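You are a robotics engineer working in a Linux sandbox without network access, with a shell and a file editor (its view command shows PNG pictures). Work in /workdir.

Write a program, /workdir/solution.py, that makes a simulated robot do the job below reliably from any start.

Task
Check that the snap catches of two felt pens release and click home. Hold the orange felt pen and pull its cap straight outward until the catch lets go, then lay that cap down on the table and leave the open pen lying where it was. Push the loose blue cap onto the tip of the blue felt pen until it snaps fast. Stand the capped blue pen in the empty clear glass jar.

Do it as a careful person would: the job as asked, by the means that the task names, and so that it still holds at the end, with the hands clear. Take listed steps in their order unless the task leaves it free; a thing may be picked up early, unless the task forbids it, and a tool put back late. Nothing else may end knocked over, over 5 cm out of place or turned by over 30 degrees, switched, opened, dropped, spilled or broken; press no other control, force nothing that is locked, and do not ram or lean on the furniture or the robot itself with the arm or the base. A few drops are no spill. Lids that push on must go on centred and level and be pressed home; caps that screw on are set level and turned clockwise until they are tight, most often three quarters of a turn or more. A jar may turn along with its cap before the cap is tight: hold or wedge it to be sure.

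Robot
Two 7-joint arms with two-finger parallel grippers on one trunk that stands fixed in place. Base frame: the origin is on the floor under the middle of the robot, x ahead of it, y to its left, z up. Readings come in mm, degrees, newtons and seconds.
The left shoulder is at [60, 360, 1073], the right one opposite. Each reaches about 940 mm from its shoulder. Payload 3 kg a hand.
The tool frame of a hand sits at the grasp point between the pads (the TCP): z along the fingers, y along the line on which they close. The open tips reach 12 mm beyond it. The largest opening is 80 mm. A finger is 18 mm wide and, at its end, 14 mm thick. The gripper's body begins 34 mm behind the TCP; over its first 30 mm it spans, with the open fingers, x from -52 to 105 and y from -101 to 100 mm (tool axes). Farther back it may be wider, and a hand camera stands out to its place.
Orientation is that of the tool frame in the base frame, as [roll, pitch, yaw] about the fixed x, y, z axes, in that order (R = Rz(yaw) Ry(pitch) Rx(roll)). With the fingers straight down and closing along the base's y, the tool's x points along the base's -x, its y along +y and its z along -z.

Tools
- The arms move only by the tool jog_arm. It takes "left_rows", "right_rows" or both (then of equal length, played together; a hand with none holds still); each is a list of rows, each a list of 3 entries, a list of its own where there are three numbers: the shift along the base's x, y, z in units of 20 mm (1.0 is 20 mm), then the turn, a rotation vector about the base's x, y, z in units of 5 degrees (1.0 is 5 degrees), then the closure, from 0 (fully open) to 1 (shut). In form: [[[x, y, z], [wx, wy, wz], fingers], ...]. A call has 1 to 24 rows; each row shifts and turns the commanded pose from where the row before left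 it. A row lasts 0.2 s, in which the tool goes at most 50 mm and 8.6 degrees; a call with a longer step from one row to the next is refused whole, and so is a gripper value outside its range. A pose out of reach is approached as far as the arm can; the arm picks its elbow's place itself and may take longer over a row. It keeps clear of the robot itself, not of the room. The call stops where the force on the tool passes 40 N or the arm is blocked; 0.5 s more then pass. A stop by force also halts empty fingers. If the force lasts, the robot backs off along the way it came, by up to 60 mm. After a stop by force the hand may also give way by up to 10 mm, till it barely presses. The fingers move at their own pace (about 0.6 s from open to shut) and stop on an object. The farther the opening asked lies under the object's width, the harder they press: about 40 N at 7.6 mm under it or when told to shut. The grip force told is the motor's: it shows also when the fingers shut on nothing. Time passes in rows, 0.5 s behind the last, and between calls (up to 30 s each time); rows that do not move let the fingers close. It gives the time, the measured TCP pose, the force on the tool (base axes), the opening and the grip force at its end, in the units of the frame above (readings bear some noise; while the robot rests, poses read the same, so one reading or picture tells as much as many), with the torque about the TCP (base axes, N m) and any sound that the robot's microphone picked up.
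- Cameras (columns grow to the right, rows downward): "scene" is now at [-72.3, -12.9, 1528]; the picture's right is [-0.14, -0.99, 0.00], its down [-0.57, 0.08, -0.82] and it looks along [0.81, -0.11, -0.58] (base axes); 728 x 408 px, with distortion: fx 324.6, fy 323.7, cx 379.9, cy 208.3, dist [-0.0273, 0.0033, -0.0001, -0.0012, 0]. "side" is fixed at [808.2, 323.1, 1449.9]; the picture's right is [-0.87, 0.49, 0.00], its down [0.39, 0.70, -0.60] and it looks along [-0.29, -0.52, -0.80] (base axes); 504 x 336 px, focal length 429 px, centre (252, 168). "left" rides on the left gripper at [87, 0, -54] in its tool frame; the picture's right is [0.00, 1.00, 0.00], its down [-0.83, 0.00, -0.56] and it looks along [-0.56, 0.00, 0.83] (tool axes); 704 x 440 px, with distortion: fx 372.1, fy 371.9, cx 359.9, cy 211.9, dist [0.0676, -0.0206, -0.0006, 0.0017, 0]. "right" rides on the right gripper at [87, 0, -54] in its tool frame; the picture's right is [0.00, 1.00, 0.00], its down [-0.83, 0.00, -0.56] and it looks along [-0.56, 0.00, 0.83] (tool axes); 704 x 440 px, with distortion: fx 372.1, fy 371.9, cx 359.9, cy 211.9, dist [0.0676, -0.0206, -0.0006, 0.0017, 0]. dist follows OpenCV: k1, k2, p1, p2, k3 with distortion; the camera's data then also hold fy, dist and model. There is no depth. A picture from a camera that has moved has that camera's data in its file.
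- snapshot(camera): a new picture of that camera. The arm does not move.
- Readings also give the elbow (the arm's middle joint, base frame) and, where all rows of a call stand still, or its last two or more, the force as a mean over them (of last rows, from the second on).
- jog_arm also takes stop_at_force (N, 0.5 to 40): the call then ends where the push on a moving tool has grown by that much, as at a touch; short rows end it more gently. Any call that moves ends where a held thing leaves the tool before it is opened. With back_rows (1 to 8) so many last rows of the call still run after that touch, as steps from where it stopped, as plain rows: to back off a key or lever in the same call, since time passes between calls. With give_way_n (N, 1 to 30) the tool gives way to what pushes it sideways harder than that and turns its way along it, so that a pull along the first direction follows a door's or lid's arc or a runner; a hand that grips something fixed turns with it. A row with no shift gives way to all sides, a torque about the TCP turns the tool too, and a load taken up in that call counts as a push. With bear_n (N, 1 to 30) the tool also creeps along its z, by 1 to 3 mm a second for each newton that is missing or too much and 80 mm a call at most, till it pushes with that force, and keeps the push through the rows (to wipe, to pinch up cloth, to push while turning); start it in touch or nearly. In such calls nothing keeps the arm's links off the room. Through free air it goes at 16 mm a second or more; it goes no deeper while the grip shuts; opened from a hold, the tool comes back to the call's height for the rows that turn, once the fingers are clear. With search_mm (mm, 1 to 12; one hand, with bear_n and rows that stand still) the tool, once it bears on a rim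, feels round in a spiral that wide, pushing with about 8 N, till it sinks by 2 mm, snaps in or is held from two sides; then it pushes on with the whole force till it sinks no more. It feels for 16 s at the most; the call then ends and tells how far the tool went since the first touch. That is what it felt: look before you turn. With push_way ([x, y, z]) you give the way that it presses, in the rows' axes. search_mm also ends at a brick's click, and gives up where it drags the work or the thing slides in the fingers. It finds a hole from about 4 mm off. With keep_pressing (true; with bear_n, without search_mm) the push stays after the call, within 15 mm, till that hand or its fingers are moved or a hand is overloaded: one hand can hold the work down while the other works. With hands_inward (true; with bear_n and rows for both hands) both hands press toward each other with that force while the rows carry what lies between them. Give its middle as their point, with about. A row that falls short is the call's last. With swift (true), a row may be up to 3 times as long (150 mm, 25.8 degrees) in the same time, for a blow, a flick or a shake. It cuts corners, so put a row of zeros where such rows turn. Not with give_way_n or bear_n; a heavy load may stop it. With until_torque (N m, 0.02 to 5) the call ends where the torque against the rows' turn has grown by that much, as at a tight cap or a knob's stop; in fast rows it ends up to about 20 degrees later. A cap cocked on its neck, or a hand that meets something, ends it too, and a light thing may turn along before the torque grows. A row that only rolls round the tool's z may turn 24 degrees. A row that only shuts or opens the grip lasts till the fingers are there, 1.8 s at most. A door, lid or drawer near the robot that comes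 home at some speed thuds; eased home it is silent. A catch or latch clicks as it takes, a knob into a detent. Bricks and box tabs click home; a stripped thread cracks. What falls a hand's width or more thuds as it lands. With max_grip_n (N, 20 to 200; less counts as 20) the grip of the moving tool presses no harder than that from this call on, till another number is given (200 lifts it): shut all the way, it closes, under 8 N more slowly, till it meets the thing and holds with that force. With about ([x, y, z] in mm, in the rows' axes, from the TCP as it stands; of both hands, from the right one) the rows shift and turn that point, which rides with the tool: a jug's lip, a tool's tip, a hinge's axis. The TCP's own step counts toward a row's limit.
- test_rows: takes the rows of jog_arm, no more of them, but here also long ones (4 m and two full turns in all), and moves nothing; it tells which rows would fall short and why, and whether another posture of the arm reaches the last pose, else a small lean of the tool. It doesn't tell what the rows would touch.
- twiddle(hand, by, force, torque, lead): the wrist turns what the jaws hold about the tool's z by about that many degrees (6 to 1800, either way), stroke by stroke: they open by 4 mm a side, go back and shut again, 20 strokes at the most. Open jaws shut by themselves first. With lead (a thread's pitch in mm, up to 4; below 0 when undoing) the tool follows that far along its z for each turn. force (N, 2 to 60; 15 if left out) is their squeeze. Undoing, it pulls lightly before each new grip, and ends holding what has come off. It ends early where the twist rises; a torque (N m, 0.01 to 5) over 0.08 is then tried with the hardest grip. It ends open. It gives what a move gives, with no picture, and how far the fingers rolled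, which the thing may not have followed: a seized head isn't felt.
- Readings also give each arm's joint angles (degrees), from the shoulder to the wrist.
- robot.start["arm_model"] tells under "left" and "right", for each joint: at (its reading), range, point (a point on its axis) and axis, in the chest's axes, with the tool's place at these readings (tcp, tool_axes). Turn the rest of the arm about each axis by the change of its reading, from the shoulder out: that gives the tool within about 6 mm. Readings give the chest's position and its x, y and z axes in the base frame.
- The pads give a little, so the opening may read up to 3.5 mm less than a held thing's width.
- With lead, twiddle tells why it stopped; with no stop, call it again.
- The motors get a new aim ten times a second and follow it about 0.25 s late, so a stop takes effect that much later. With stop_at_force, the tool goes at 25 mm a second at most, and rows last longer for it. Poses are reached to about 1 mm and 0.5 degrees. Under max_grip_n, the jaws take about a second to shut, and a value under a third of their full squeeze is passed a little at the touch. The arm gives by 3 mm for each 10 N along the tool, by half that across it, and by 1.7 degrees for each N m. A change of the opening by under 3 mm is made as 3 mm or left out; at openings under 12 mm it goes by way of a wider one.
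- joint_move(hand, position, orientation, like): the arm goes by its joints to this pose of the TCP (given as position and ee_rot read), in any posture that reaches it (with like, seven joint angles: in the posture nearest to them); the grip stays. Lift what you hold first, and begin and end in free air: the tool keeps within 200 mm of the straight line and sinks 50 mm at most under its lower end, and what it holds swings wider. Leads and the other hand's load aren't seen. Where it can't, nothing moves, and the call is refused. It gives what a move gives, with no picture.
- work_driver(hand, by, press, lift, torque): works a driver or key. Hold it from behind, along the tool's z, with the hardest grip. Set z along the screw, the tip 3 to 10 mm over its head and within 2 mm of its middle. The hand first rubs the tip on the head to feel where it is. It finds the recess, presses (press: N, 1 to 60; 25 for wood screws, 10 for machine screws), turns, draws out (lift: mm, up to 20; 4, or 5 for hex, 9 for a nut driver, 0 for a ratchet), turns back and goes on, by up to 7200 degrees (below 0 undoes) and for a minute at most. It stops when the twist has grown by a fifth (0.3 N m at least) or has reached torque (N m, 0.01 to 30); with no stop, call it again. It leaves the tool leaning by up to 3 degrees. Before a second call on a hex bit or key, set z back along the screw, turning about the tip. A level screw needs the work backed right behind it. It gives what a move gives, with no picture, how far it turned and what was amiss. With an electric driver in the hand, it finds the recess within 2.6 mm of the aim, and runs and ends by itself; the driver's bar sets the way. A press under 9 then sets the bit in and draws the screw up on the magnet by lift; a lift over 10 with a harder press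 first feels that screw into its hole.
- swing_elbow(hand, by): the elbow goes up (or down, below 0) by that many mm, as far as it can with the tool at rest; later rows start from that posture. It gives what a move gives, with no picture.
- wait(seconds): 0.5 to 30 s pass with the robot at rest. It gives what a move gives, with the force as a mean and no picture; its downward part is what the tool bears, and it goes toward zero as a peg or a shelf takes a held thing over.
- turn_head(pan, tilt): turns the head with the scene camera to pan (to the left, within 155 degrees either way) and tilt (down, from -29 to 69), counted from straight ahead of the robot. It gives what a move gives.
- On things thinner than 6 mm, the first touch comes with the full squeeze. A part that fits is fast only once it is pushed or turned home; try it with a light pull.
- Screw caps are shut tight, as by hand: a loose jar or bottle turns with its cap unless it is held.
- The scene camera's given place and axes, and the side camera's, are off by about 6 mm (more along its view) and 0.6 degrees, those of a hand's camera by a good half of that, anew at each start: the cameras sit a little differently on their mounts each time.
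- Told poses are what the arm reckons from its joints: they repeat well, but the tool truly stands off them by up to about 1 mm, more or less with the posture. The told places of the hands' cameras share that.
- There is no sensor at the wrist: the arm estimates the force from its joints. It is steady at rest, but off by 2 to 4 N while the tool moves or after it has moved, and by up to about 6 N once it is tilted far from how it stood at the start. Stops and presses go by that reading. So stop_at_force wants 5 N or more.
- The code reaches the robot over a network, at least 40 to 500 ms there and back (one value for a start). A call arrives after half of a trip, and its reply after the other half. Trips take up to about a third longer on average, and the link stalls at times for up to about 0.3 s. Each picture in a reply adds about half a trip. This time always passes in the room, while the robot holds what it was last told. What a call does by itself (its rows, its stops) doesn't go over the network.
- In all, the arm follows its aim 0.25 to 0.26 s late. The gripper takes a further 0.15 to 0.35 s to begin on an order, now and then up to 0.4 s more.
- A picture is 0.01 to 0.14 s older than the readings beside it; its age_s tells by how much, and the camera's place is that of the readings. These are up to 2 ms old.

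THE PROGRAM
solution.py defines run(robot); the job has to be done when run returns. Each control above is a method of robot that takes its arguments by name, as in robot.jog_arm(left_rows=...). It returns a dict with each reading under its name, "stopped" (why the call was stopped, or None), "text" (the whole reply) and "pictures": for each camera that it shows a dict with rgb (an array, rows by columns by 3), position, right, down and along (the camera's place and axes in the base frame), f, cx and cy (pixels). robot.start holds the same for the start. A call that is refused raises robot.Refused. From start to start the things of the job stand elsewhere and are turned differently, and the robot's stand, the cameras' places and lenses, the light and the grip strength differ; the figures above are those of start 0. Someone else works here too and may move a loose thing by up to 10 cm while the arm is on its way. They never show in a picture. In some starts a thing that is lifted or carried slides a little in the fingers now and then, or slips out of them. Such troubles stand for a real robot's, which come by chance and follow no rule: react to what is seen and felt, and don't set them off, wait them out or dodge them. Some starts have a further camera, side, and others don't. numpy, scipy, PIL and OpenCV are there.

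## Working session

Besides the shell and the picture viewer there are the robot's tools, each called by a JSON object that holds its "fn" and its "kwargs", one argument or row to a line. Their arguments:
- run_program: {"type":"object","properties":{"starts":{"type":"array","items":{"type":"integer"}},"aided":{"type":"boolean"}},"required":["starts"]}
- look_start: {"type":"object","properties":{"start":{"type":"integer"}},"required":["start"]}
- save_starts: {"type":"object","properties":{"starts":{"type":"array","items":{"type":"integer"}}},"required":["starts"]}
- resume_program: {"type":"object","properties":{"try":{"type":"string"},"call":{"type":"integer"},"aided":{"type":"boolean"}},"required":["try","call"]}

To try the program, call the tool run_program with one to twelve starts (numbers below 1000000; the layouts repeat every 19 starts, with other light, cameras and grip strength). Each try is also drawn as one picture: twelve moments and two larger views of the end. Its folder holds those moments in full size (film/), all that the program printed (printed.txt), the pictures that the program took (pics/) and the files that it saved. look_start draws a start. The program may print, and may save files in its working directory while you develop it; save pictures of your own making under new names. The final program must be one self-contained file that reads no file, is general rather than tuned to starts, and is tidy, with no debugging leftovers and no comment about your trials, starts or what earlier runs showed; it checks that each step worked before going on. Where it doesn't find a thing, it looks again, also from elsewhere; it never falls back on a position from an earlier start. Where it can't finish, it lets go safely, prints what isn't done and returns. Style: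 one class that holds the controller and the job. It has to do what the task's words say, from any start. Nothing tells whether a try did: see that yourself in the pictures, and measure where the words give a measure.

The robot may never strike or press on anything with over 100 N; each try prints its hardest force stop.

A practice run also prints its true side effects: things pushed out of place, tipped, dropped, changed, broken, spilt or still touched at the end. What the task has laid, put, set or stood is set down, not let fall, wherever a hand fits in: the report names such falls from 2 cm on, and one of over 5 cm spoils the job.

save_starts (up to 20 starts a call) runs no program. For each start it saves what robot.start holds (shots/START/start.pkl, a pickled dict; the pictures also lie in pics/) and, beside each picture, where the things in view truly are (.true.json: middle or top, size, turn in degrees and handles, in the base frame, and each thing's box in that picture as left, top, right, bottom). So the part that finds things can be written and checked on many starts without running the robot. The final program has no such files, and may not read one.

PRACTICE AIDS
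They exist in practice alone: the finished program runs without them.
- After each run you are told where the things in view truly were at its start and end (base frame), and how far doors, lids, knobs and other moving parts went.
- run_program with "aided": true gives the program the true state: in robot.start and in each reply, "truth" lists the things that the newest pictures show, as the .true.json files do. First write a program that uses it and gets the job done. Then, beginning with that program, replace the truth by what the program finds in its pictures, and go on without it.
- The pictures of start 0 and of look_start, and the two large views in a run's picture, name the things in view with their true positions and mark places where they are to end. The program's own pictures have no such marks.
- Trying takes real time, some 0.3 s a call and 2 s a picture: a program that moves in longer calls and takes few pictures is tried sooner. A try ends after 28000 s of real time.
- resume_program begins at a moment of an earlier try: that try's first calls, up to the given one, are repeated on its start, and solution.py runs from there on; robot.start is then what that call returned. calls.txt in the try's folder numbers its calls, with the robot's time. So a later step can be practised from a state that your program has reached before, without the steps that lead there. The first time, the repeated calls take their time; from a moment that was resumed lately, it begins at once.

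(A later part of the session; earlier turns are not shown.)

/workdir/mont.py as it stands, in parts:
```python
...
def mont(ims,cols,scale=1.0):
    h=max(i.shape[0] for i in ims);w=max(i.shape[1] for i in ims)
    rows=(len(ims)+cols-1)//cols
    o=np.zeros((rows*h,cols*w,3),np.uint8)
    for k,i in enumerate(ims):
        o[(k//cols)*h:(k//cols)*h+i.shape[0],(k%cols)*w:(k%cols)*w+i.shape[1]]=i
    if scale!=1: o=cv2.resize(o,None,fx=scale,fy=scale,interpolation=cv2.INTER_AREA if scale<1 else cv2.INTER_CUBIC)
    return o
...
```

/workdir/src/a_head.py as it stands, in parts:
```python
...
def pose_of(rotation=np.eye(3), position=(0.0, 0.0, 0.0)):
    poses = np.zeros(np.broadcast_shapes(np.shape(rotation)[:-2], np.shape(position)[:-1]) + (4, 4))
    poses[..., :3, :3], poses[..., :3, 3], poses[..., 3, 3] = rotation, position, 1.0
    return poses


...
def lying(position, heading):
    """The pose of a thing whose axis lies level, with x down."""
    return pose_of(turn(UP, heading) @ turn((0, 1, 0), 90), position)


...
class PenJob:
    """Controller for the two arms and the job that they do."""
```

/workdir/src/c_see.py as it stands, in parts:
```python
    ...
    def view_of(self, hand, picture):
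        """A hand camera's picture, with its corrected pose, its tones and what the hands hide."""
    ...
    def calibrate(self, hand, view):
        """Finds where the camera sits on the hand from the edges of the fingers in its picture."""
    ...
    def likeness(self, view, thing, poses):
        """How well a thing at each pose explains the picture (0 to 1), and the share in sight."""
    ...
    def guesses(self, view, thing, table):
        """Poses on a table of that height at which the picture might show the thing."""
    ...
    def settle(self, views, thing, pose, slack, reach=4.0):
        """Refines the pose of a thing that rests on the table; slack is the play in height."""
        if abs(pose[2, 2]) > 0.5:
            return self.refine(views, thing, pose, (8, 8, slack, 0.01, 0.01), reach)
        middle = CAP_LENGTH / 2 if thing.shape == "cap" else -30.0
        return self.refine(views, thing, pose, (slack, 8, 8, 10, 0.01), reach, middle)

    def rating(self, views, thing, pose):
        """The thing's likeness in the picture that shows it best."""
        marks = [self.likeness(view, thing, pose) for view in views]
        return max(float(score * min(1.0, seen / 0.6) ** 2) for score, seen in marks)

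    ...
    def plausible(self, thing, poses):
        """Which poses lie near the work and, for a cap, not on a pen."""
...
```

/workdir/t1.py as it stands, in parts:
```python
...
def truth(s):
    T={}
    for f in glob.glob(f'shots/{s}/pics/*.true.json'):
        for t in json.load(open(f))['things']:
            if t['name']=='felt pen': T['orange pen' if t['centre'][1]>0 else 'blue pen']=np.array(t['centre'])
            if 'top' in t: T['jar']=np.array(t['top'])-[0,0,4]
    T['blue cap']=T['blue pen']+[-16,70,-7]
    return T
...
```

```bash
cd /workdir; ls; ls src runs; cat src/a_head.py; cat src/b_init.py
```

```text
base.py
c1.py
exp.py
f1.py
f2.py
f3.py
m.png
m1.png
m2.png
m3.png
mont.py
ov.py
pics
runs
shots
show.py
solution.py
src
start0
t1.py
tab.py
v0.py
v1.py
runs:
002_start0
003_start9
004_start9

src:
a_head.py
b_init.py
c_see.py
"""Uncap the orange felt pen, cap the blue one and stand it in the glass jar.

Lengths are in mm, angles in degrees, forces in N. A pose is a 4 x 4 matrix. The frame of a
pen or cap lies where the cap's mouth meets the barrel, with z toward the tip and the cap's
closed end. The jar's frame lies on the table under its middle. A step that fails raises
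RuntimeError; the job then frees the hands, looks again and goes on from what it finds.
"""
import itertools
from types import SimpleNamespace

import cv2
import numpy as np
from scipy.ndimage import map_coordinates, minimum_filter
from scipy.spatial.transform import Rotation

UP = np.array([0.0, 0.0, 1.0])
FINGERS_DOWN = np.diag([-1.0, 1.0, -1.0])
HANDS = ("left", "right")
OTHER = {"left": "right", "right": "left"}
SIDE = {"left": 1.0, "right": -1.0}

# The arm: the wrist's offsets from the TCP and its greatest usable distance from the shoulder.
WRIST_BACK, WRIST_OFFSET, WRIST_REACH = 207.0, 88.0, 703.0
MOUNT = np.array([[0.0, -0.8271, -0.5621, 86.6],
                  [1.0, 0.0, 0.0, 0.0],
                  [0.0, -0.5621, 0.8271, -53.0],
                  [0.0, 0.0, 0.0, 1.0]])

# The hand as boxes (low corner, high corner) in the tool frame; a finger's y counts from its pad.
CAMERA_BOX = ((72, -17, -86), (106, 17, -48))
BODY_BOXES = (((-19, -102, -64), (19, 102, -34)), ((-27, -102, -100), (27, 102, -64)),
              ((-53, -17, -80), (-19, 17, -41)), ((19, -6, -100), (72, 6, -70)),
              ((-62, -62, -250), (62, 62, -102)))
FINGER_BOXES = (((-10.5, 8, -34), (10.5, 27, -6)), ((-8.5, 0, -6), (8.5, 14.5, 12)))
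# Light-to-dark edges of a finger: from, to, the way to the dark side, number of samples.
FINGER_EDGES = (((8.8, 9.35, -4.5), (8.8, 9.35, 6), (0, -1, 0), 6),
                ((7, 8.55, -6), (-8, 8.55, -6), (0, -1, 0), 6),
                ((8.8, 14.25, -4.5), (8.8, 14.25, 6), (0, 1, 0), 3),
                ((8.8, 11.5, 9.05), (8.8, 12.8, 9.05), (0, 0, 1), 2),
                ((8.8, 7, -6.1), (8.8, 1, -6.1), (0, 0, 1), 4))
READY_OPENING = 38.0

# Stretches of each shape along its axis: from, to, radius at both ends, whether it is coloured.
BARREL = ((-95.5, -88, 5.7, 7, False), (-88, -74, 7, 7, False), (-74, -62.5, 7, 7, True),
          (-62.5, 0, 7, 7, False))
TIP = ((0, 9, 5.9, 5.9, True), (9, 21.5, 5.9, 2.6, True), (21.5, 32, 2.6, 1, True))
CAP = ((0, 39, 7.9, 7.9, True),)
SHAPES = {"open": BARREL + TIP, "capped": BARREL + CAP, "cap": CAP}
# Places on the axis at which a shape's colours are compared with their surroundings.
PROBES = {"open": (-88, -80, -68, -56, -42, -26, -7, 5, 12),
          "capped": (-88, -80, -68, -56, -42, -26, -7, 7, 19, 31),
          "cap": (6, 15, 24, 33)}
PEN_END, TIP_END, CAP_LENGTH = -95.5, 32.0, 39.0
JAR_OUTER, JAR_INNER, JAR_HEIGHT, JAR_FLOOR = 36.0, 32.0, 85.0, 4.0
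TONES = {"blue": 0, "orange": 1, "white": 2}
TABLE_HEIGHTS = (600.0, 880.0)
GRID = 4  # pixels between the rays of a picture's coarse grid


def unit(vectors):
    return vectors / np.maximum(np.linalg.norm(vectors, axis=-1, keepdims=True), 1e-9)


def across(vectors, axes):
    """The part of each vector that is square to its unit axis."""
    return vectors - np.sum(vectors * axes, axis=-1, keepdims=True) * axes


def turn(axis, degrees):
    """Rotation matrices about one axis, shaped like the angles."""
    vectors = np.multiply.outer(np.asarray(degrees, float), np.asarray(axis, float))
    matrices = Rotation.from_rotvec(vectors.reshape(-1, 3), degrees=True).as_matrix()
    return matrices.reshape(vectors.shape + (3,))


def swing(start, end):
    """The smallest rotation that takes one unit vector to another."""
    normal = np.cross(start, end)
    return turn(unit(normal), np.degrees(np.arctan2(np.linalg.norm(normal), start @ end)))


def pose_of(rotation=np.eye(3), position=(0.0, 0.0, 0.0)):
    poses = np.zeros(np.broadcast_shapes(np.shape(rotation)[:-2], np.shape(position)[:-1]) + (4, 4))
    poses[..., :3, :3], poses[..., :3, 3], poses[..., 3, 3] = rotation, position, 1.0
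    return poses


def shifted(poses, shift):
    return pose_of(poses[..., :3, :3], poses[..., :3, 3] + shift)


def along(distance):
    """The pose that lies so far along z."""
    return pose_of(position=np.multiply.outer(distance, UP))


def carry(poses, points):
    """Points of a frame, as seen from the frame that the poses are given in."""
    return points @ np.swapaxes(poses[..., :3, :3], -1, -2) + poses[..., None, :3, 3]


def lying(position, heading):
    """The pose of a thing whose axis lies level, with x down."""
    return pose_of(turn(UP, heading) @ turn((0, 1, 0), 90), position)


def combinations(*values):
    return np.array(list(itertools.product(*values)), float).T


class PenJob:
    """Controller for the two arms and the job that they do."""

    def __init__(self, robot):
        self.robot = robot
        self.pose, self.reading = {}, None
        self.note(robot.start)
        self.closure = {hand: 1 - self.opening(hand) / 80 for hand in HANDS}
        self.mount = {hand: MOUNT for hand in HANDS}
        self.load = {hand: None for hand in HANDS}
        self.table = self.middle = self.home = None
        self.things = {
            name: SimpleNamespace(name=name, shape=shape, colour=colour, pose=None, grip=None, placed=False)
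            for name, shape, colour in (("orange pen", "capped", "orange"), ("blue pen", "open", "blue"),
                                        ("blue cap", "cap", "blue"), ("jar", "jar", "white"))}

    def note(self, reading):
        self.reading = reading
        for hand in HANDS:
            rotation = Rotation.from_euler("xyz", reading[f"{hand}_ee_rot"], degrees=True)
            self.pose[hand] = pose_of(rotation.as_matrix(), reading[f"{hand}_position"])

    def opening(self, hand):
        return self.reading[f"{hand}_opening"]

    @staticmethod
    def boxes(opening):
        """The hand's boxes: the camera first, the two fingertips last."""
        fingers = [np.sort((np.array(box) + (0, opening / 2, 0)) * (1, side, 1), axis=0)
                   for box in FINGER_BOXES for side in (1, -1)]
        return np.array([CAMERA_BOX, *BODY_BOXES, *fingers], float)

    def spheres(self, thing, pose):
        """A thing as spheres: x, y, z and radius."""
        if thing.shape == "jar":
            ring = turn(UP, np.arange(0, 360, 10))[..., 0] * (JAR_OUTER - 2)
            points = np.vstack([ring + height * UP for height in (8, 33, 58, JAR_HEIGHT - 2)])
            return np.column_stack([carry(pose, points), np.full(len(points), 2.5)])
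        stretches = SHAPES[thing.shape]
        places = np.arange(stretches[0][0] + 5, stretches[-1][1] - 2, 6.0)
        return np.column_stack([carry(pose, np.outer(places, UP)), self.radius(thing.shape, places)[0]])
```

```bash
cd /workdir; cat src/c_see.py; cat t1.py; cat base.py; cat show.py mont.py
```

```text
    # ------------------------------------------------------------------ pictures

    def view_of(self, hand, picture):
        """A hand camera's picture, with its corrected pose, its tones and what the hands hide."""
        axes = np.column_stack([picture["right"], picture["down"], picture["along"]])
        told = pose_of(Rotation.from_matrix(axes).as_matrix(), picture["position"])
        self.pose[hand] = told @ np.linalg.inv(MOUNT)
        rgb = cv2.GaussianBlur(np.asarray(picture["rgb"], np.float32), (0, 0), 0.8)
        excess = rgb[..., 2] - rgb[..., 0]
        view = SimpleNamespace(
            pose=self.pose[hand] @ self.mount[hand], size=np.array(rgb.shape[1::-1]),
            focus=np.array([picture["f"], picture.get("fy", picture["f"])]),
            centre=np.array([picture["cx"], picture["cy"]]),
            dist=np.asarray(picture.get("dist", np.zeros(5)), float),
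            tones=np.stack([excess, -excess, rgb.min(axis=2)]),
            level=rgb[..., 2] + rgb[..., 0] + 25.0)
        view.eye = view.pose[:3, 3]
        pixels = np.stack(np.meshgrid(*(np.arange(0, n, GRID) for n in view.size)), axis=-1)
        flat = ((pixels - view.centre) / view.focus).reshape(-1, 1, 2)
        flat = cv2.undistortPoints(flat, np.eye(3), view.dist).reshape(pixels.shape)
        view.rays = unit(np.dstack([flat, np.ones(flat.shape[:2])])) @ view.pose[:3, :3].T
        view.free = np.full(flat.shape[:2], np.inf)
        for each in HANDS:
            to_tool = np.linalg.inv(self.pose[each])
            eye, rays = carry(to_tool, view.eye)[0], view.rays @ to_tool[:3, :3].T + 1e-9
            for low, high in self.boxes(self.opening(each))[int(each == hand):]:
                first, second = (low - eye) / rays, (high - eye) / rays
                enter = np.minimum(first, second).max(axis=-1)
                hit = (enter > 0) & (enter < np.maximum(first, second).min(axis=-1))
                view.free[hit] = np.minimum(view.free[hit], enter[hit])
        view.free = minimum_filter(view.free, 3)
        return view

    def look(self, hand):
        return self.view_of(hand, self.robot.snapshot(camera=hand)["pictures"][hand])

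    @staticmethod
    def project(view, points):
        local = (points - view.pose[:3, 3]) @ view.pose[:3, :3]
        depth = np.maximum(local[..., 2], 0.01)
        x, y = np.clip(local[..., 0] / depth, -3, 3), np.clip(local[..., 1] / depth, -3, 3)
        k1, k2, p1, p2, k3 = view.dist
        square = np.minimum(x * x + y * y, 2.5)
        gain = 1 + square * (k1 + square * (k2 + square * k3))
        return view.centre + view.focus * np.stack(
            [x * gain + 2 * p1 * x * y + p2 * (square + 2 * x * x),
             y * gain + p1 * (square + 2 * y * y) + 2 * p2 * x * y], axis=-1)

    def locate(self, view, points):
        """The rows and columns of points, and whether they are in plain sight."""
        pixels = np.rint(self.project(view, points)).astype(int)
        inside = np.all((pixels >= 2) & (pixels < view.size - 2), axis=-1)
        columns, rows = np.moveaxis(np.clip(pixels, 0, view.size - 1), -1, 0)
        distance = np.linalg.norm(points - view.eye, axis=-1)
        return rows, columns, inside & (distance < view.free[rows // GRID, columns // GRID] + 2)

    @staticmethod
    def on_plane(view, height, mask=True):
        """Where the chosen rays of a picture's grid meet a level plane."""
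        rays = view.rays[mask & (view.rays[..., 2] < -0.35)]
        return view.eye + rays * (height - view.eye[2]) / rays[:, 2:]

    # ------------------------------------------------------------------ fitting models to pictures

    @staticmethod
    def radius(shape, places):
        """A shape's radius at places along its axis, and whether it is coloured there."""
        table = np.array(SHAPES[shape], float)
        index = np.minimum(np.searchsorted(table[:, 1], places), len(table) - 1)
        start, end, first, last, coloured = table[index].T
        return first + (last - first) * (places - start) / (end - start), coloured > 0

    def outline(self, thing, eye):
        """Edge samples of a thing in its own frame: points, tangents, outward ways and tones."""
        marks = []

        def ring(place, radius, angles, outward, tone):
            radial = turn(UP, np.degrees(np.arctan2(eye[1], eye[0])) + np.array(angles))[..., 0]
            marks.extend((place * UP + radius * way, np.cross(UP, way), outward(way), tone)
                         for way in radial)

        if thing.shape == "jar":
            ring(JAR_HEIGHT, JAR_OUTER, range(0, 360, 12), lambda way: way, TONES["white"])
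            ring(JAR_HEIGHT, JAR_INNER, range(0, 360, 12), lambda way: -way, TONES["white"])
            return [np.array(column) for column in zip(*marks)]
        stretches = SHAPES[thing.shape]
        tones = [TONES[thing.colour if stretch[4] else "white"] for stretch in stretches]
        distance = np.hypot(eye[0], eye[1])
        for (start, end, first, last, _), tone in zip(stretches, tones):
            count = max(2, int((end - start) / 6))
            for share in (np.arange(count) + 0.5) / count:
                radius = first + share * (last - first)
                graze = np.degrees(np.arccos(min(radius / distance, 0.7)))
                ring(start + share * (end - start), radius, (-graze, graze), lambda way: way, tone)
        near = np.array([-40, -20, 0, 20, 40])
        for before, after in zip(stretches, stretches[1:]):
            if before[4] != after[4]:
                ring(after[0], max(before[3], after[2]) if eye[2] > after[0] and after[2] > before[3]
                     else min(before[3], after[2]) if eye[2] > after[0] else max(before[3], after[2]),
                     near, lambda way: UP if before[4] else -UP, TONES[thing.colour])
        for place, radius, sign, tone in ((stretches[0][0], stretches[0][2], -1, tones[0]),
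                                          (stretches[-1][1], stretches[-1][3], 1, tones[-1])):
            if radius > 2:
                facing = sign * (eye[2] - place) > 0
                ring(place, radius, near + 180 * facing, lambda way: way + sign * UP, tone)
        return [np.array(column) for column in zip(*marks)]

    def edges(self, view, pose, marks, reach):
        """Searches across each sample for its edge: pixels, normals, offsets and weights."""
        points, tangents, outwards, tones = marks
        pixels = self.project(view, carry(pose, points))
        normals = unit(self.project(view, carry(pose, points + 0.01 * tangents)) - pixels)
        normals = normals[:, ::-1] * (1, -1)
        ways = self.project(view, carry(pose, points + 0.1 * outwards)) - pixels
        normals *= np.where(np.sum(normals * ways, axis=1) < 0, -1, 1)[:, None]
        steps = np.arange(-reach - 1.5, reach + 1.6, 0.5)
        line = pixels[:, None] + steps[:, None] * normals[:, None]
        layers = np.broadcast_to(tones[:, None], line.shape[:2])
        profile = map_coordinates(view.tones, [layers, line[..., 1], line[..., 0]], order=1,
                                  mode="nearest")
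        drop, steps = profile[:, :-4] - profile[:, 4:], steps[2:-2]
        best = np.argmax((drop * (1 - 0.4 * (steps / reach) ** 2))[:, 1:-1], axis=1) + 1
        before, peak, after = (drop[np.arange(len(best)), best + k] for k in (-1, 0, 1))
        fraction = np.clip(0.5 * (before - after) / np.minimum(before - 2 * peak + after, -1e-6), -1, 1)
        return pixels, normals, steps[best] + 0.5 * fraction, np.clip((peak - 4) / 14, 0, 1)

    def fit(self, views, marks_from, pose, spread, reach=4.0, pivot=0.0):
        """Moves a pose till its model's edges lie on those in the pictures.

        spread: how far it may go along its x, y and z, and turn about its x and y through the
        pivot on its axis. Returns the pose and the share of visible samples that met an edge.
        """
        def moved(change):
            rotation = Rotation.from_rotvec([change[3], change[4], 0], degrees=True).as_matrix()
            return pose @ along(pivot) @ pose_of(rotation, change[:3]) @ along(-pivot)

        change, prior = np.zeros(5), np.diag(4.0 / np.square(spread))
        for share in (1.0, 0.7, 0.4, 0.2, 0.0):
            now, parts = moved(change), []
            for view in views:
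                marks, seen = marks_from(view, now)
                scale = view.focus[0] / np.linalg.norm(now[:3, 3] - view.eye)
                width = 2.5 + share * reach * scale
                pixels, normals, offsets, weights = self.edges(view, now, marks, width)
                slopes = np.column_stack([
                    np.sum((self.project(view, carry(moved(change + step), marks[0])) - pixels)
                           * normals, axis=1) / 0.05 for step in 0.05 * np.eye(5)])
                parts.append(np.column_stack([slopes, offsets, weights,
                                              np.full(len(seen), 0.3 * width)])[seen])
            rows = np.vstack(parts)
            if len(rows) < 8:
                return pose, 0.0
            slopes, (offsets, weights, tolerance), step = rows[:, :5], rows[:, 5:].T, np.zeros(5)
            for _ in range(6):
                trust = weights / (1 + ((offsets - slopes @ step) / tolerance) ** 2)
                step = np.linalg.solve(slopes.T @ (slopes * trust[:, None]) + prior,
                                       slopes.T @ (trust * offsets) - prior @ change)
            change += step
        return moved(change), np.mean((np.abs(offsets - slopes @ step) < 1.6) & (weights > 0.3))

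    def refine(self, views, thing, pose, spread, reach=4.0, pivot=0.0):
        def marks_from(view, now):
            marks = self.outline(thing, carry(np.linalg.inv(now), view.eye)[0])
            return marks, self.locate(view, carry(now, marks[0]))[2]

        return self.fit(views, marks_from, pose, spread, reach, pivot)

    def calibrate(self, hand, view):
        """Finds where the camera sits on the hand from the edges of the fingers in its picture."""
        half = np.array([0, self.opening(hand) / 2, 0])
        samples = [((point + half) * mirror, np.subtract(end, start) * mirror, dark * mirror,
                    TONES["white"])
                   for mirror in np.array([(1, 1, 1), (1, -1, 1)])
                   for start, end, dark, count in FINGER_EDGES
                   for point in np.linspace(start, end, count)]
        marks = [np.array(column) for column in zip(*samples)]
        tool = view.pose @ np.linalg.inv(MOUNT)
        normals = self.edges(view, tool, marks, 1.0)[1]
        steps = np.arange(-12, 12.1, 0.7)
        shifts = combinations(steps, steps, steps[::2]).T @ view.pose[:3, :3].T
        pixels = self.project(view, carry(tool, marks[0]) + shifts[:, None])
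        shade = np.log(view.tones[TONES["white"]] + 15)
        light, dark = (map_coordinates(shade, (pixels + side * normals).T[::-1], order=0,
                                       mode="nearest") for side in (-2.5, 2.5))
        tool = shifted(tool, shifts[np.argmax(np.tanh((light - dark) / 0.4).mean(axis=0))])
        tool, support = self.fit([view], lambda *_: (marks, np.ones(len(samples), bool)), tool,
                                 (5, 5, 5, 0.01, 0.01), reach=0.5)
        if support > 0.6:
            self.mount[hand] = np.linalg.inv(tool) @ view.pose
        return support > 0.6

    def likeness(self, view, thing, poses):
        """How well a thing at each pose explains the picture (0 to 1), and the share in sight."""
        if thing.shape == "jar":
            ring = turn(UP, np.arange(0, 360, 12))[..., 0]
            middle = (JAR_OUTER + JAR_INNER) / 2
            found = [self.locate(view, carry(poses, JAR_HEIGHT * UP + radius * ring))
                     for radius in (middle, middle - 6, middle + 6)]
            rim, inner, outer = (view.tones[TONES["white"], rows, columns]
                                 for rows, columns, _ in found)
            scores = np.clip((rim - np.maximum(inner, outer)) / 25, 0, 1)
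            seen = found[0][2] & found[2][2]
            return (scores * seen).sum(axis=-1) / np.maximum(seen.sum(axis=-1), 1), seen.mean(axis=-1)
        places = np.array(PROBES[thing.shape], float)
        radii, coloured = self.radius(thing.shape, places)
        colour = TONES[thing.colour]
        tones, radii = np.where(coloured, colour, TONES["white"]), radii[:, None]
        axes, points = poses[..., None, :3, 2], carry(poses, np.outer(places, UP))
        sight = unit(view.eye - points)
        sideways = unit(np.cross(axes, sight)) * (radii + 4.5)
        rows, columns, seen = self.locate(view, points + radii * unit(across(sight, axes)))
        inside, paint = view.tones[tones, rows, columns], view.tones[colour, rows, columns]
        purity = np.clip((paint / view.level[rows, columns] - 0.1) / 0.2, 0, 1)
        flanks = [view.tones[(tones, *self.locate(view, points + sign * sideways)[:2])]
                  for sign in (1, -1)]
        scores = np.clip((inside - np.maximum(*flanks)) / 25, 0, 1)
        scores *= np.where(coloured, purity, 1 - purity)
        scores = (scores * seen).sum(axis=-1) / np.maximum(seen.sum(axis=-1), 1)
        stretches = SHAPES[thing.shape]
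        for index, end in ((0, stretches[0][0]), (-1, stretches[-1][1])):
            way = unit(across(axes[..., 0, :] * np.sign(end - places[index]), sight[..., index, :]))
            beyond = carry(poses, end * UP)[..., 0, :] + way * (radii[index] + 4.5)
            end_rows, end_columns, end_seen = self.locate(view, beyond)
            drop = inside[..., index] - view.tones[tones[index], end_rows, end_columns]
            scores *= np.where(end_seen & seen[..., index], np.clip(0.6 + drop / 60, 0.6, 1), 1)
        painted = np.where(seen & coloured, 0.5 + 0.5 * purity, 1).min(axis=-1)
        return scores * painted, seen.mean(axis=-1)

    # ------------------------------------------------------------------ finding things

    def guesses(self, view, thing, table):
        """Poses on a table of that height at which the picture might show the thing."""
        if thing.shape == "jar":
            return pose_of(position=self.on_plane(view, table + JAR_HEIGHT) - JAR_HEIGHT * UP)
        paint = view.tones[TONES[thing.colour], ::GRID, ::GRID]
        seeds = ((paint > 0.24 * view.level[::GRID, ::GRID])
                 & (paint > minimum_filter(paint, 9) + 30))
        if thing.shape != "cap":
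            white = view.tones[TONES["white"], ::GRID, ::GRID]
            seeds &= -minimum_filter(-white, 7) > white + 25
            points = self.on_plane(view, table + 14, seeds) - 7 * UP
            return (lying(points[:, None], np.arange(0, 360, 5)) @ along(68.0)).reshape(-1, 4, 4)
        points = self.on_plane(view, table + 8, seeds)
        flat = lying(points[:, None], np.arange(0, 180, 15)).reshape(-1, 4, 4)
        upright = pose_of(position=self.on_plane(view, table + CAP_LENGTH / 2, seeds))
        return np.concatenate([flat, upright]) @ along(-CAP_LENGTH / 2)

    def settle(self, views, thing, pose, slack, reach=4.0):
        """Refines the pose of a thing that rests on the table; slack is the play in height."""
        if abs(pose[2, 2]) > 0.5:
            return self.refine(views, thing, pose, (8, 8, slack, 0.01, 0.01), reach)
        middle = CAP_LENGTH / 2 if thing.shape == "cap" else -30.0
        return self.refine(views, thing, pose, (slack, 8, 8, 10, 0.01), reach, middle)

    def rating(self, views, thing, pose):
        """The thing's likeness in the picture that shows it best."""
        marks = [self.likeness(view, thing, pose) for view in views]
        return max(float(score * min(1.0, seen / 0.6) ** 2) for score, seen in marks)

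    def detect(self, views, thing, tables, slack):
        """The best supported pose of a thing in the pictures, with its score."""
        found = []
        for view, table in itertools.product(views, tables):
            poses = self.guesses(view, thing, table) if view.eye[2] > table + 130 else []
            if not len(poses):
                continue
            poses = poses[self.plausible(thing, poses)]
            scores, seen = self.likeness(view, thing, poses)
            scores *= np.minimum(1, seen / 0.8) ** 2
            for _ in range(4):
                if len(scores) and scores.max() > 0.3:
                    best = np.argmax(scores)
                    found.append((scores[best], view, poses[best]))
                    scores[np.linalg.norm(poses[:, :3, 3] - poses[best, :3, 3], axis=1) < 12] = 0
        best = 0.0, None
        for _, view, pose in sorted(found, key=lambda entry: -entry[0])[:8]:
            pose, support = self.settle([view], thing, pose, slack)
            score = self.rating([view], thing, pose) * support
            if score > best[0]:
                best = score, pose
        return best

    def plausible(self, thing, poses):
        """Which poses lie near the work and, for a cap, not on a pen."""
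        keep = np.ones(len(poses), bool)
        if self.middle is not None:
            keep &= np.linalg.norm(poses[:, :2, 3] - self.middle[:2], axis=1) < 480
        pen = self.things.get(f"{thing.colour} pen")
        if thing.shape == "cap" and pen.pose is not None:
            centres = carry(poses, CAP_LENGTH / 2 * UP)
            keep &= np.linalg.norm(centres - self.spheres(pen, pen.pose)[:, :3], axis=-1).min(axis=1) > 12
        return keep

import pickle,json,glob,sys,time,numpy as np
from types import SimpleNamespace as NS
exec(''.join(open(f'src/{n}.py').read() for n in('a_head','b_init','c_see')))
def truth(s):
    T={}
    for f in glob.glob(f'shots/{s}/pics/*.true.json'):
        for t in json.load(open(f))['things']:
            if t['name']=='felt pen': T['orange pen' if t['centre'][1]>0 else 'blue pen']=np.array(t['centre'])
            if 'top' in t: T['jar']=np.array(t['top'])-[0,0,4]
    T['blue cap']=T['blue pen']+[-16,70,-7]
    return T
if __name__=='__main__':
  E={}
  for s in range(int(sys.argv[1]),int(sys.argv[2])):
    d=pickle.load(open(f'shots/{s}/start.pkl','rb'));T=truth(s)
    j=PenJob(NS(start=d));t=time.time();ok=[j.calibrate(h,j.view_of(h,d['pictures'][h])) for h in HANDS]
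    V=[j.view_of(h,d['pictures'][h]) for h in HANDS]
    out=f'{s} {"" if all(ok) else ok}'
    for n,th in j.things.items():
        if 'pen' in n: sc,p=j.detect(V,th,1050-np.geomspace(170,450,17),30)
        else: sc,p=j.detect(V,th,[720.],1)
        tp=lying(T[n]-[31.7,0,0],180) if 'pen' in n else pose_of(position=T[n])
        vis=max(j.likeness(v,th,tp)[1] for v in V)
        e=None if p is None else (carry(p,[0,0,-31.7 if 'pen' in n else 0])[0]-T[n])
        good=e is not None and np.linalg.norm(e)<10
        if good: E.setdefault(n,[]).append(np.r_[e,sc]); th.pose=p
        if (not good and (vis>.5 or sc>.2)) or (good and sc<.6): out+=f' | {n} vis {vis:.1f} sc {sc:.2f} {None if e is None else e.round(1)}'
    print(out,f'{time.time()-t:.1f}s')
  for n,e in E.items(): e=np.array(e);print(n,len(e),e.mean(0).round(2),e.std(0).round(2))
import numpy as np, pickle, cv2
from scipy.spatial.transform import Rotation as Rot
def rot(rpy): return Rot.from_euler('xyz',rpy,degrees=True).as_matrix()
def rv(v): return Rot.from_rotvec(np.asarray(v,float),degrees=True).as_matrix()
DOWN=np.diag([-1.,1,-1])
class B:
    def __init__(s,robot):
        s.r=robot; s.last=robot.start; s.n=0
        s.grip={'left':0.,'right':0.}
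    def pose(s,h): return np.array(s.last[h+'_position']),rot(s.last[h+'_ee_rot'])
    def rows(s,goals,step=45,turn=8):
        n=1;d={}
        for h,(p,R) in goals.items():
            p0,R0=s.pose(h)
            dp=np.array(p,float)-p0; w=Rot.from_matrix(R@R0.T).as_rotvec(degrees=True)
            d[h]=(dp,w); n=max(n,int(np.ceil(max(np.linalg.norm(dp)/step,np.linalg.norm(w)/turn))))
        return n,{h+'_rows':[[(dp/n/20).tolist(),(w/n/5).tolist(),s.grip[h]]]*n for h,(dp,w) in d.items()}
    def move(s,goals,step=45,turn=8,**kw):
        n,rows=s.rows(goals,step,turn)
        for i in range(0,n,24):
            s.last=s.r.jog_arm(**{k:v[i:i+24] for k,v in rows.items()},**kw)
            if s.last['stopped']: print('STOP',s.last['stopped']); break
        for h,(p,R) in goals.items():
            p1,R1=s.pose(h)
            print(h,'at',p1,'err',np.round(p1-p,1),round(Rot.from_matrix(R@R1.T).magnitude()*57.3,1),'F',s.last[h+'_contact_force'],'q',s.last[h+'_joint angles'],'t',s.last['clock'])
        return s.last
    def set_grip(s,h,g,**kw):
        s.grip[h]=g
        s.last=s.r.jog_arm(**{h+'_rows':[[[0,0,0],[0,0,0],g]]},**kw)
        print(h,'opening',s.last[h+'_opening'],s.last[h+'_gripper_force'])
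    def snap(s,cam,name=None):
        o=s.r.snapshot(camera=cam)
        s.n+=1
        d={k:v for k,v in s.last.items() if k!='pictures'}; d['pic']=o['pictures'][cam]; d['truth']=o.get('truth')
        pickle.dump(d,open(name or f'snap{s.n:03d}_{cam}.pkl','wb'))
        return o
    def tell(s,tag=''):
        o=s.last
        extra={k:v for k,v in o.items() if k not in ('text','truth','pictures','clock','chest position','chest axes','head pan, tilt') and not k.startswith(('left_','right_','left j','right j')) and v is not None}
        print(tag,'t',o['clock'],'L',o['left_position'],o['left_contact_force'],o['left_opening'],'R',o['right_position'],o['right_contact_force'],o['right_opening'],extra)
    def truth(s):
        for t in s.last.get('truth',[]):
            if 'felt' in t['name'] and t['centre'][2]>730: print('    T',t['name'],t['centre'],t['yaw'],t['tilt'])
    def shift(s,h,d,n,**kw):
        s.last=s.r.jog_arm(**{h+'_rows':[[(np.array(d,float)/n/20).tolist(),[0,0,0],s.grip[h]]]*n},**kw)
import sys,numpy as np,cv2,os
from PIL import Image
from mont import mont
# usage: show.py cols scale files...
ims=[]
for f in sys.argv[3:]:
    im=np.array(Image.open(f).convert('RGB')); cv2.putText(im,os.path.basename(f)[:-4],(5,20),0,0.6,(255,255,0),2); ims.append(im)
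Image.fromarray(mont(ims,int(sys.argv[1]),float(sys.argv[2]))).save('m.png')
import sys,pickle,numpy as np,cv2
from PIL import Image
def mont(ims,cols,scale=1.0):
    h=max(i.shape[0] for i in ims);w=max(i.shape[1] for i in ims)
    rows=(len(ims)+cols-1)//cols
    o=np.zeros((rows*h,cols*w,3),np.uint8)
    for k,i in enumerate(ims):
        o[(k//cols)*h:(k//cols)*h+i.shape[0],(k%cols)*w:(k%cols)*w+i.shape[1]]=i
    if scale!=1: o=cv2.resize(o,None,fx=scale,fy=scale,interpolation=cv2.INTER_AREA if scale<1 else cv2.INTER_CUBIC)
    return o
if __name__=='__main__':
    cam=sys.argv[1]
    ims=[]
    for s in sys.argv[2:]:
        d=pickle.load(open(f'shots/{s}/start.pkl','rb'))
        if cam not in d['pictures']: continue
        im=d['pictures'][cam]['rgb'].copy()
        cv2.putText(im,s,(5,25),0,0.8,(255,255,0),2)
        ims.append(im)
    Image.fromarray(mont(ims,3)).save('m.png')
```

```bash
cd /workdir; python3 - <<'E'
s=open('src/a_head.py').read()
s=s.replace("    return points @ np.swapaxes(poses[..., :3, :3], -1, -2) + poses[..., None, :3, 3]","    return np.atleast_2d(points) @ np.swapaxes(poses[..., :3, :3], -1, -2) + poses[..., None, :3, 3]")
open('src/a_head.py','w').write(s)
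E
time python3 t1.py 0 60
```

```text
0  | blue cap vis 1.0 sc 0.77 [ 18.6 -22.2   8.1] 4.2s
1  | blue cap vis 1.0 sc 0.59 [-13.2 -11.1   8.1] 3.4s
2  | orange pen vis 0.0 sc 0.31 [429.2  96.8 154.7] | blue cap vis 0.0 sc 0.41 [439.7 294.4   8. ] | jar vis 0.0 sc 0.21 [382. 387.   0.] 15.4s
3  4.1s
4  2.9s
5  4.4s
6  | blue cap vis 1.0 sc 0.77 [491.4 122.9   7.8] 3.3s
7  | orange pen vis 1.0 sc 0.89 [ 8.4 -0.7 -6.1] 3.9s
8  | blue cap vis 1.0 sc 0.68 [-6.6 -9.9  8.1] 5.3s
9  4.2s
10  | blue cap vis 1.0 sc 0.77 [ 17.9 -29.3   8.2] 4.7s
11  | blue cap vis 1.0 sc 0.86 [ 265.1 -356.8    7.9] 5.4s
12  4.0s
13  | blue cap vis 1.0 sc 0.76 [ 262.6 -353.7    8. ] 3.7s
14  | blue cap vis 1.0 sc 1.00 [-8.9 -6.7  8.2] 3.6s
15  | blue cap vis 1.0 sc 1.00 [-5.1 -4.5  8.1] 4.1s
16  | blue cap vis 1.0 sc 0.77 [-6.5 -2.4  8. ] 3.3s
17  4.7s
18  5.1s
19  5.0s
20  | blue cap vis 1.0 sc 0.77 [-11.8  -9.2   8.1] 3.7s
21  | orange pen vis 0.0 sc 0.25 [ 498.5 -144.8  158.6] | blue pen vis 0.0 sc 0.46 [ 568.1 -269.2 -123.4] | blue cap vis 0.0 sc 0.50 [ 577.7 -535.8    8.1] 16.1s
22  | blue cap vis 1.0 sc 1.00 [ 15.6 -25.    8.1] 4.8s
23  | blue cap vis 1.0 sc 0.53 [ 362.1 -161.3    8.2] 4.6s
24  3.0s
25  | jar vis 0.5 sc 0.54 [ 0.6 -1.9  0. ] 3.2s
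26  3.2s
27  | blue cap vis 1.0 sc 0.77 [-5.  -8.9  8. ] 4.8s
28  | blue cap vis 1.0 sc 1.00 [-4.4 -7.2  7.9] 3.9s
29  | orange pen vis 1.0 sc 0.64 [293.  -45.1  69.8] 4.8s
30  4.9s
31  4.3s
32  | blue cap vis 1.0 sc 0.82 [ 17.3 -25.7   8.1] 4.5s
33  | jar vis 0.3 sc 0.28 [-22.5  67.7  -0.1] 3.3s
34  | blue cap vis 1.0 sc 1.00 [-5.5 -6.2  8.1] 3.7s
35  4.3s
36  | blue cap vis 1.0 sc 0.98 [-3.4 -5.5  8.1] | jar vis 0.6 sc 0.16 [ 4.340e+01  1.811e+02 -1.000e-01] 4.5s
37  | orange pen vis 1.0 sc 0.53 [ 6.5 -3.8 -7.7] | blue cap vis 1.0 sc 0.64 [ -2.7 -13.7   8.1] 4.3s
38  | blue cap vis 1.0 sc 0.82 [-5.2 -9.5  8.1] 5.4s
39  3.2s
40  | orange pen vis 0.0 sc 0.26 [384.1  59.9 164.2] | blue pen vis 0.0 sc 0.27 [469.8 498.6 112.5] | blue cap vis 0.0 sc 0.60 [ 641.8 -512.5    8. ] | jar vis 1.0 sc 0.58 [-1.6 -1.3  0.8] 14.9s
41  | blue cap vis 1.0 sc 0.96 [-6.7 -0.1  8.1] 5.2s
42  | orange pen vis 1.0 sc 0.71 [ 18.5  -5.8 -13.7] 3.1s
43  | jar vis 0.5 sc 0.58 [-0.3 -1.   0. ] 3.6s
44  | blue pen vis 1.0 sc 0.40 [ 2.5  2.7 -0.8] | blue cap vis 1.0 sc 1.00 [ 14.5 -29.5   8.1] 3.3s
45  | blue cap vis 1.0 sc 0.73 [-6.4 -6.   8.2] 3.8s
46  5.0s
47  4.3s
48  | blue cap vis 1.0 sc 1.00 [ 25.2 -21.    8.2] 6.5s
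49  5.5s
50  4.1s
51  3.7s
52  4.0s
53  4.8s
54  | blue cap vis 1.0 sc 0.91 [-4.9 -3.6  8.1] 3.3s
55  | blue cap vis 1.0 sc 1.00 [-4.6 -8.1  8.2] 4.4s
56  | blue cap vis 1.0 sc 0.59 [-18.5 -11.7   8.1] 3.4s
57  4.3s
58  | blue cap vis 1.0 sc 0.68 [-11.7  -0.5   8.1] 3.6s
59  | blue cap vis 0.0 sc 0.50 [470.  277.4   7.8] 14.9s
orange pen 52 [-0.01 -0.    0.73  1.  ] [1.55 1.68 2.07 0.02]
blue pen 56 [ 0.28 -0.84  0.48  0.97] [2.29 1.8  2.68 0.09]
jar 44 [-0.75  0.06  0.25  0.86] [1.84 1.84 0.21 0.13]
blue cap 28 [ 0.07 -1.08  0.86  0.99] [2.81 1.63 2.52 0.02]
real	4m55.531s
user	4m42.376s
sys	0m13.263s
```

```bash
cd /workdir; python3 - <<'E'
s=open('src/c_see.py').read()
a=s.index("    def rating(self"); b=s.index("    def plausible(")
s=s[:a]+'''    def rating(self, views, thing, pose):
        """The thing's likeness over all pictures; each counts by the share that it has in sight."""
        scores, seen = np.array([self.likeness(view, thing, pose) for view in views]).T
        return np.sum(scores * seen ** 2) / max(np.sum(seen ** 2), 0.4)

    def detect(self, views, thing, tables, slack):
        """The best supported pose of a thing in the pictures, with its score."""
        found = []
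        for view, table in itertools.product(views, tables):
            poses = self.guesses(view, thing, table) if view.eye[2] > table + 130 else []
            if not len(poses):
                continue
            poses = poses[self.plausible(thing, poses)]
            scores, seen = self.likeness(view, thing, poses)
            scores *= np.minimum(1, seen / 0.8) ** 2
            for _ in range(6):
                if len(scores) and scores.max() > 0.3:
                    pose = poses[np.argmax(scores)]
                    found.append((scores.max() + self.rating(views, thing, pose), pose))
                    scores[(np.linalg.norm(poses[:, :3, 3] - pose[:3, 3], axis=1) < 20)
                           & (np.abs(poses[:, :3, 2] @ pose[:3, 2]) > 0.5)] = 0
        best = 0.0, None
        for _, pose in sorted(found, key=lambda entry: -entry[0])[:6]:
            pose, _ = self.settle(views, thing, pose, slack)
            pose, support = self.settle(views, thing, pose, slack)
            score = self.rating(views, thing, pose) * support
            if score > best[0]:
                best = score, pose
        return best

'''+s[b:]
open('src/c_see.py','w').write(s)
E
(python3 t1.py 0 30 > o1.txt &  python3 t1.py 30 60 > o2.txt; wait); cat o1.txt o2.txt
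```

```text
0  4.8s
1  3.9s
2  | orange pen vis 0.0 sc 0.30 [426.2  97.1 156.1] | blue pen vis 0.0 sc 0.28 [751.3 321.3  19.8] | blue cap vis 0.0 sc 0.46 [500.4 261.2   8. ] | jar vis 0.0 sc 0.21 [382.  386.9   0. ] 15.8s
3  | blue cap vis 1.0 sc 1.00 [ 4.671e+02 -4.604e+02  1.000e-01] | jar vis 0.4 sc 0.20 [ 6.560e+01  3.375e+02 -3.000e-01] 4.9s
4  3.5s
5  4.8s
6  | jar vis 0.8 sc 0.60 [ 0.5 -2.  -0.4] 3.8s
7  4.3s
8  | blue cap vis 1.0 sc 0.51 [ 263.8 -351.4    8. ] 5.4s
9  | orange pen vis 1.0 sc 0.74 [-10.4   1.2   5. ] | blue pen vis 1.0 sc 0.54 [-0.2 -1.8  2.2] | blue cap vis 1.0 sc 0.50 [ 276.2 -356.5    8.1] 4.4s
10  5.3s
11  5.8s
12  4.6s
13  | jar vis 1.0 sc 0.45 [ 0.4  2.5 -0.5] 4.7s
14  | blue cap vis 1.0 sc 1.00 [-7.5 -6.1  8.2] 4.4s
15  | blue pen vis 1.0 sc 0.98 [-5.2 -2.9  8.9] | blue cap vis 1.0 sc 0.52 [ 2.1 -1.6  0.5] 5.0s
16  4.3s
17  5.8s
18  6.7s
19  6.6s
20  4.8s
21  | orange pen vis 0.0 sc 0.26 [ 498.  -145.   158.8] | blue pen vis 0.0 sc 0.41 [ 570.3 -271.1 -127.1] | blue cap vis 0.0 sc 0.50 [449.5 284.4   7.9] 18.5s
22  5.6s
23  5.3s
24  | blue cap vis 1.0 sc 1.00 [-6.4 -0.6  8.3] 3.9s
25  | jar vis 0.5 sc 0.44 [ 0.8 -2.   0. ] 3.9s
26  4.0s
27  6.0s
28  5.2s
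29  | orange pen vis 1.0 sc 0.64 [291.  -46.3  71.2] 6.3s
orange pen 26 [ 0.31 -0.3   0.31  0.95] [1.81 1.08 1.61 0.08]
blue pen 27 [-0.58 -0.53  1.13  0.95] [2.03 1.52 2.45 0.1 ]
blue cap 23 [ 0.7  -0.41  0.17  0.92] [1.63 1.53 0.56 0.13]
jar 21 [-0.08  0.24 -0.24  0.77] [2.54 1.34 1.09 0.13]
30  | jar vis 0.1 sc 0.20 [ 2.782e+02 -3.387e+02  2.000e-01] 5.4s
31  4.8s
32  | jar vis 1.0 sc 0.53 [ 1.1 -0.2 -0.1] 5.0s
33  3.8s
34  | blue cap vis 1.0 sc 0.62 [ 296.9 -377.7    8. ] 4.4s
35  4.8s
36  | jar vis 0.6 sc 0.15 [ 3.044e+02  5.544e+02 -1.000e-01] 5.0s
37  | orange pen vis 1.0 sc 0.52 [ 2.7 -2.  -3.4] 4.5s
38  6.2s
39  4.0s
40  | orange pen vis 0.0 sc 0.32 [381.1  60.1 165.5] | blue pen vis 0.0 sc 0.22 [498.4 506.   98.7] | blue cap vis 0.0 sc 0.57 [ 639.5 -510.1    8.3] 15.1s
41  | blue cap vis 1.0 sc 0.63 [484.9 111.9   7.9] 5.7s
42  3.7s
43  | jar vis 0.5 sc 0.53 [-0.3 -1.   0. ] 4.4s
44  | blue pen vis 1.0 sc 0.37 [-12.5   0.2  10.4] | blue cap vis 1.0 sc 0.31 [452.  281.3   7.9] 4.1s
45  4.6s
46  6.1s
47  5.2s
48  7.9s
49  6.5s
50  | blue pen vis 1.0 sc 0.56 [-2.4 -1.2  0.9] 4.8s
51  4.5s
52  | blue pen vis 1.0 sc 0.97 [-9.9 -3.9  8.9] 4.8s
53  | blue cap vis 1.0 sc 0.55 [ 349.8 -422.3    8. ] 5.6s
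54  3.9s
55  4.9s
56  | jar vis 0.6 sc 0.53 [ 2.  -3.4 -0.3] 3.8s
57  5.0s
58  | blue cap vis 1.0 sc 0.50 [-11.2  -1.2   8.1] 4.1s
59  | blue cap vis 0.0 sc 0.50 [504.  256.    8.1] 16.2s
orange pen 28 [-0.06 -0.42  0.69  0.93] [1.94 1.31 2.15 0.12]
blue pen 26 [-1.29 -0.87  1.97  0.94] [1.92 1.26 1.88 0.1 ]
blue cap 23 [ 0.46 -0.7   0.22  0.95] [1.25 1.11 0.59 0.09]
jar 23 [-0.47 -0.54  0.43  0.81] [1.38 1.21 0.79 0.14]
```

```bash
cd /workdir; cat > t2.py <<'E'
import sys
from t1 import *
from mont import mont
from PIL import Image
ims=[]
for s in sys.argv[1:]:
    d=pickle.load(open(f'shots/{s}/start.pkl','rb'));T=truth(s)
    j=PenJob(NS(start=d));ok=[j.calibrate(h,j.view_of(h,d['pictures'][h])) for h in HANDS]
    for h in HANDS:
        v=j.view_of(h,d['pictures'][h]); im=np.array(d['pictures'][h]['rgb']).copy()
        txt=s
        for n,th in j.things.items():
            tp=lying(T[n]-[31.7,0,0],180) if 'pen' in n else pose_of(position=T[n])
            sc,se=j.likeness(v,th,tp); txt+=f' {sc:.2f}/{se:.1f}'
        cv2.putText(im,txt,(5,20),0,0.6,(255,255,0),2); ims.append(im)
Image.fromarray(mont(ims,2,1.0)).save('m.png')
E
python3 t2.py 9 29 44
```

```text
(no output)
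```

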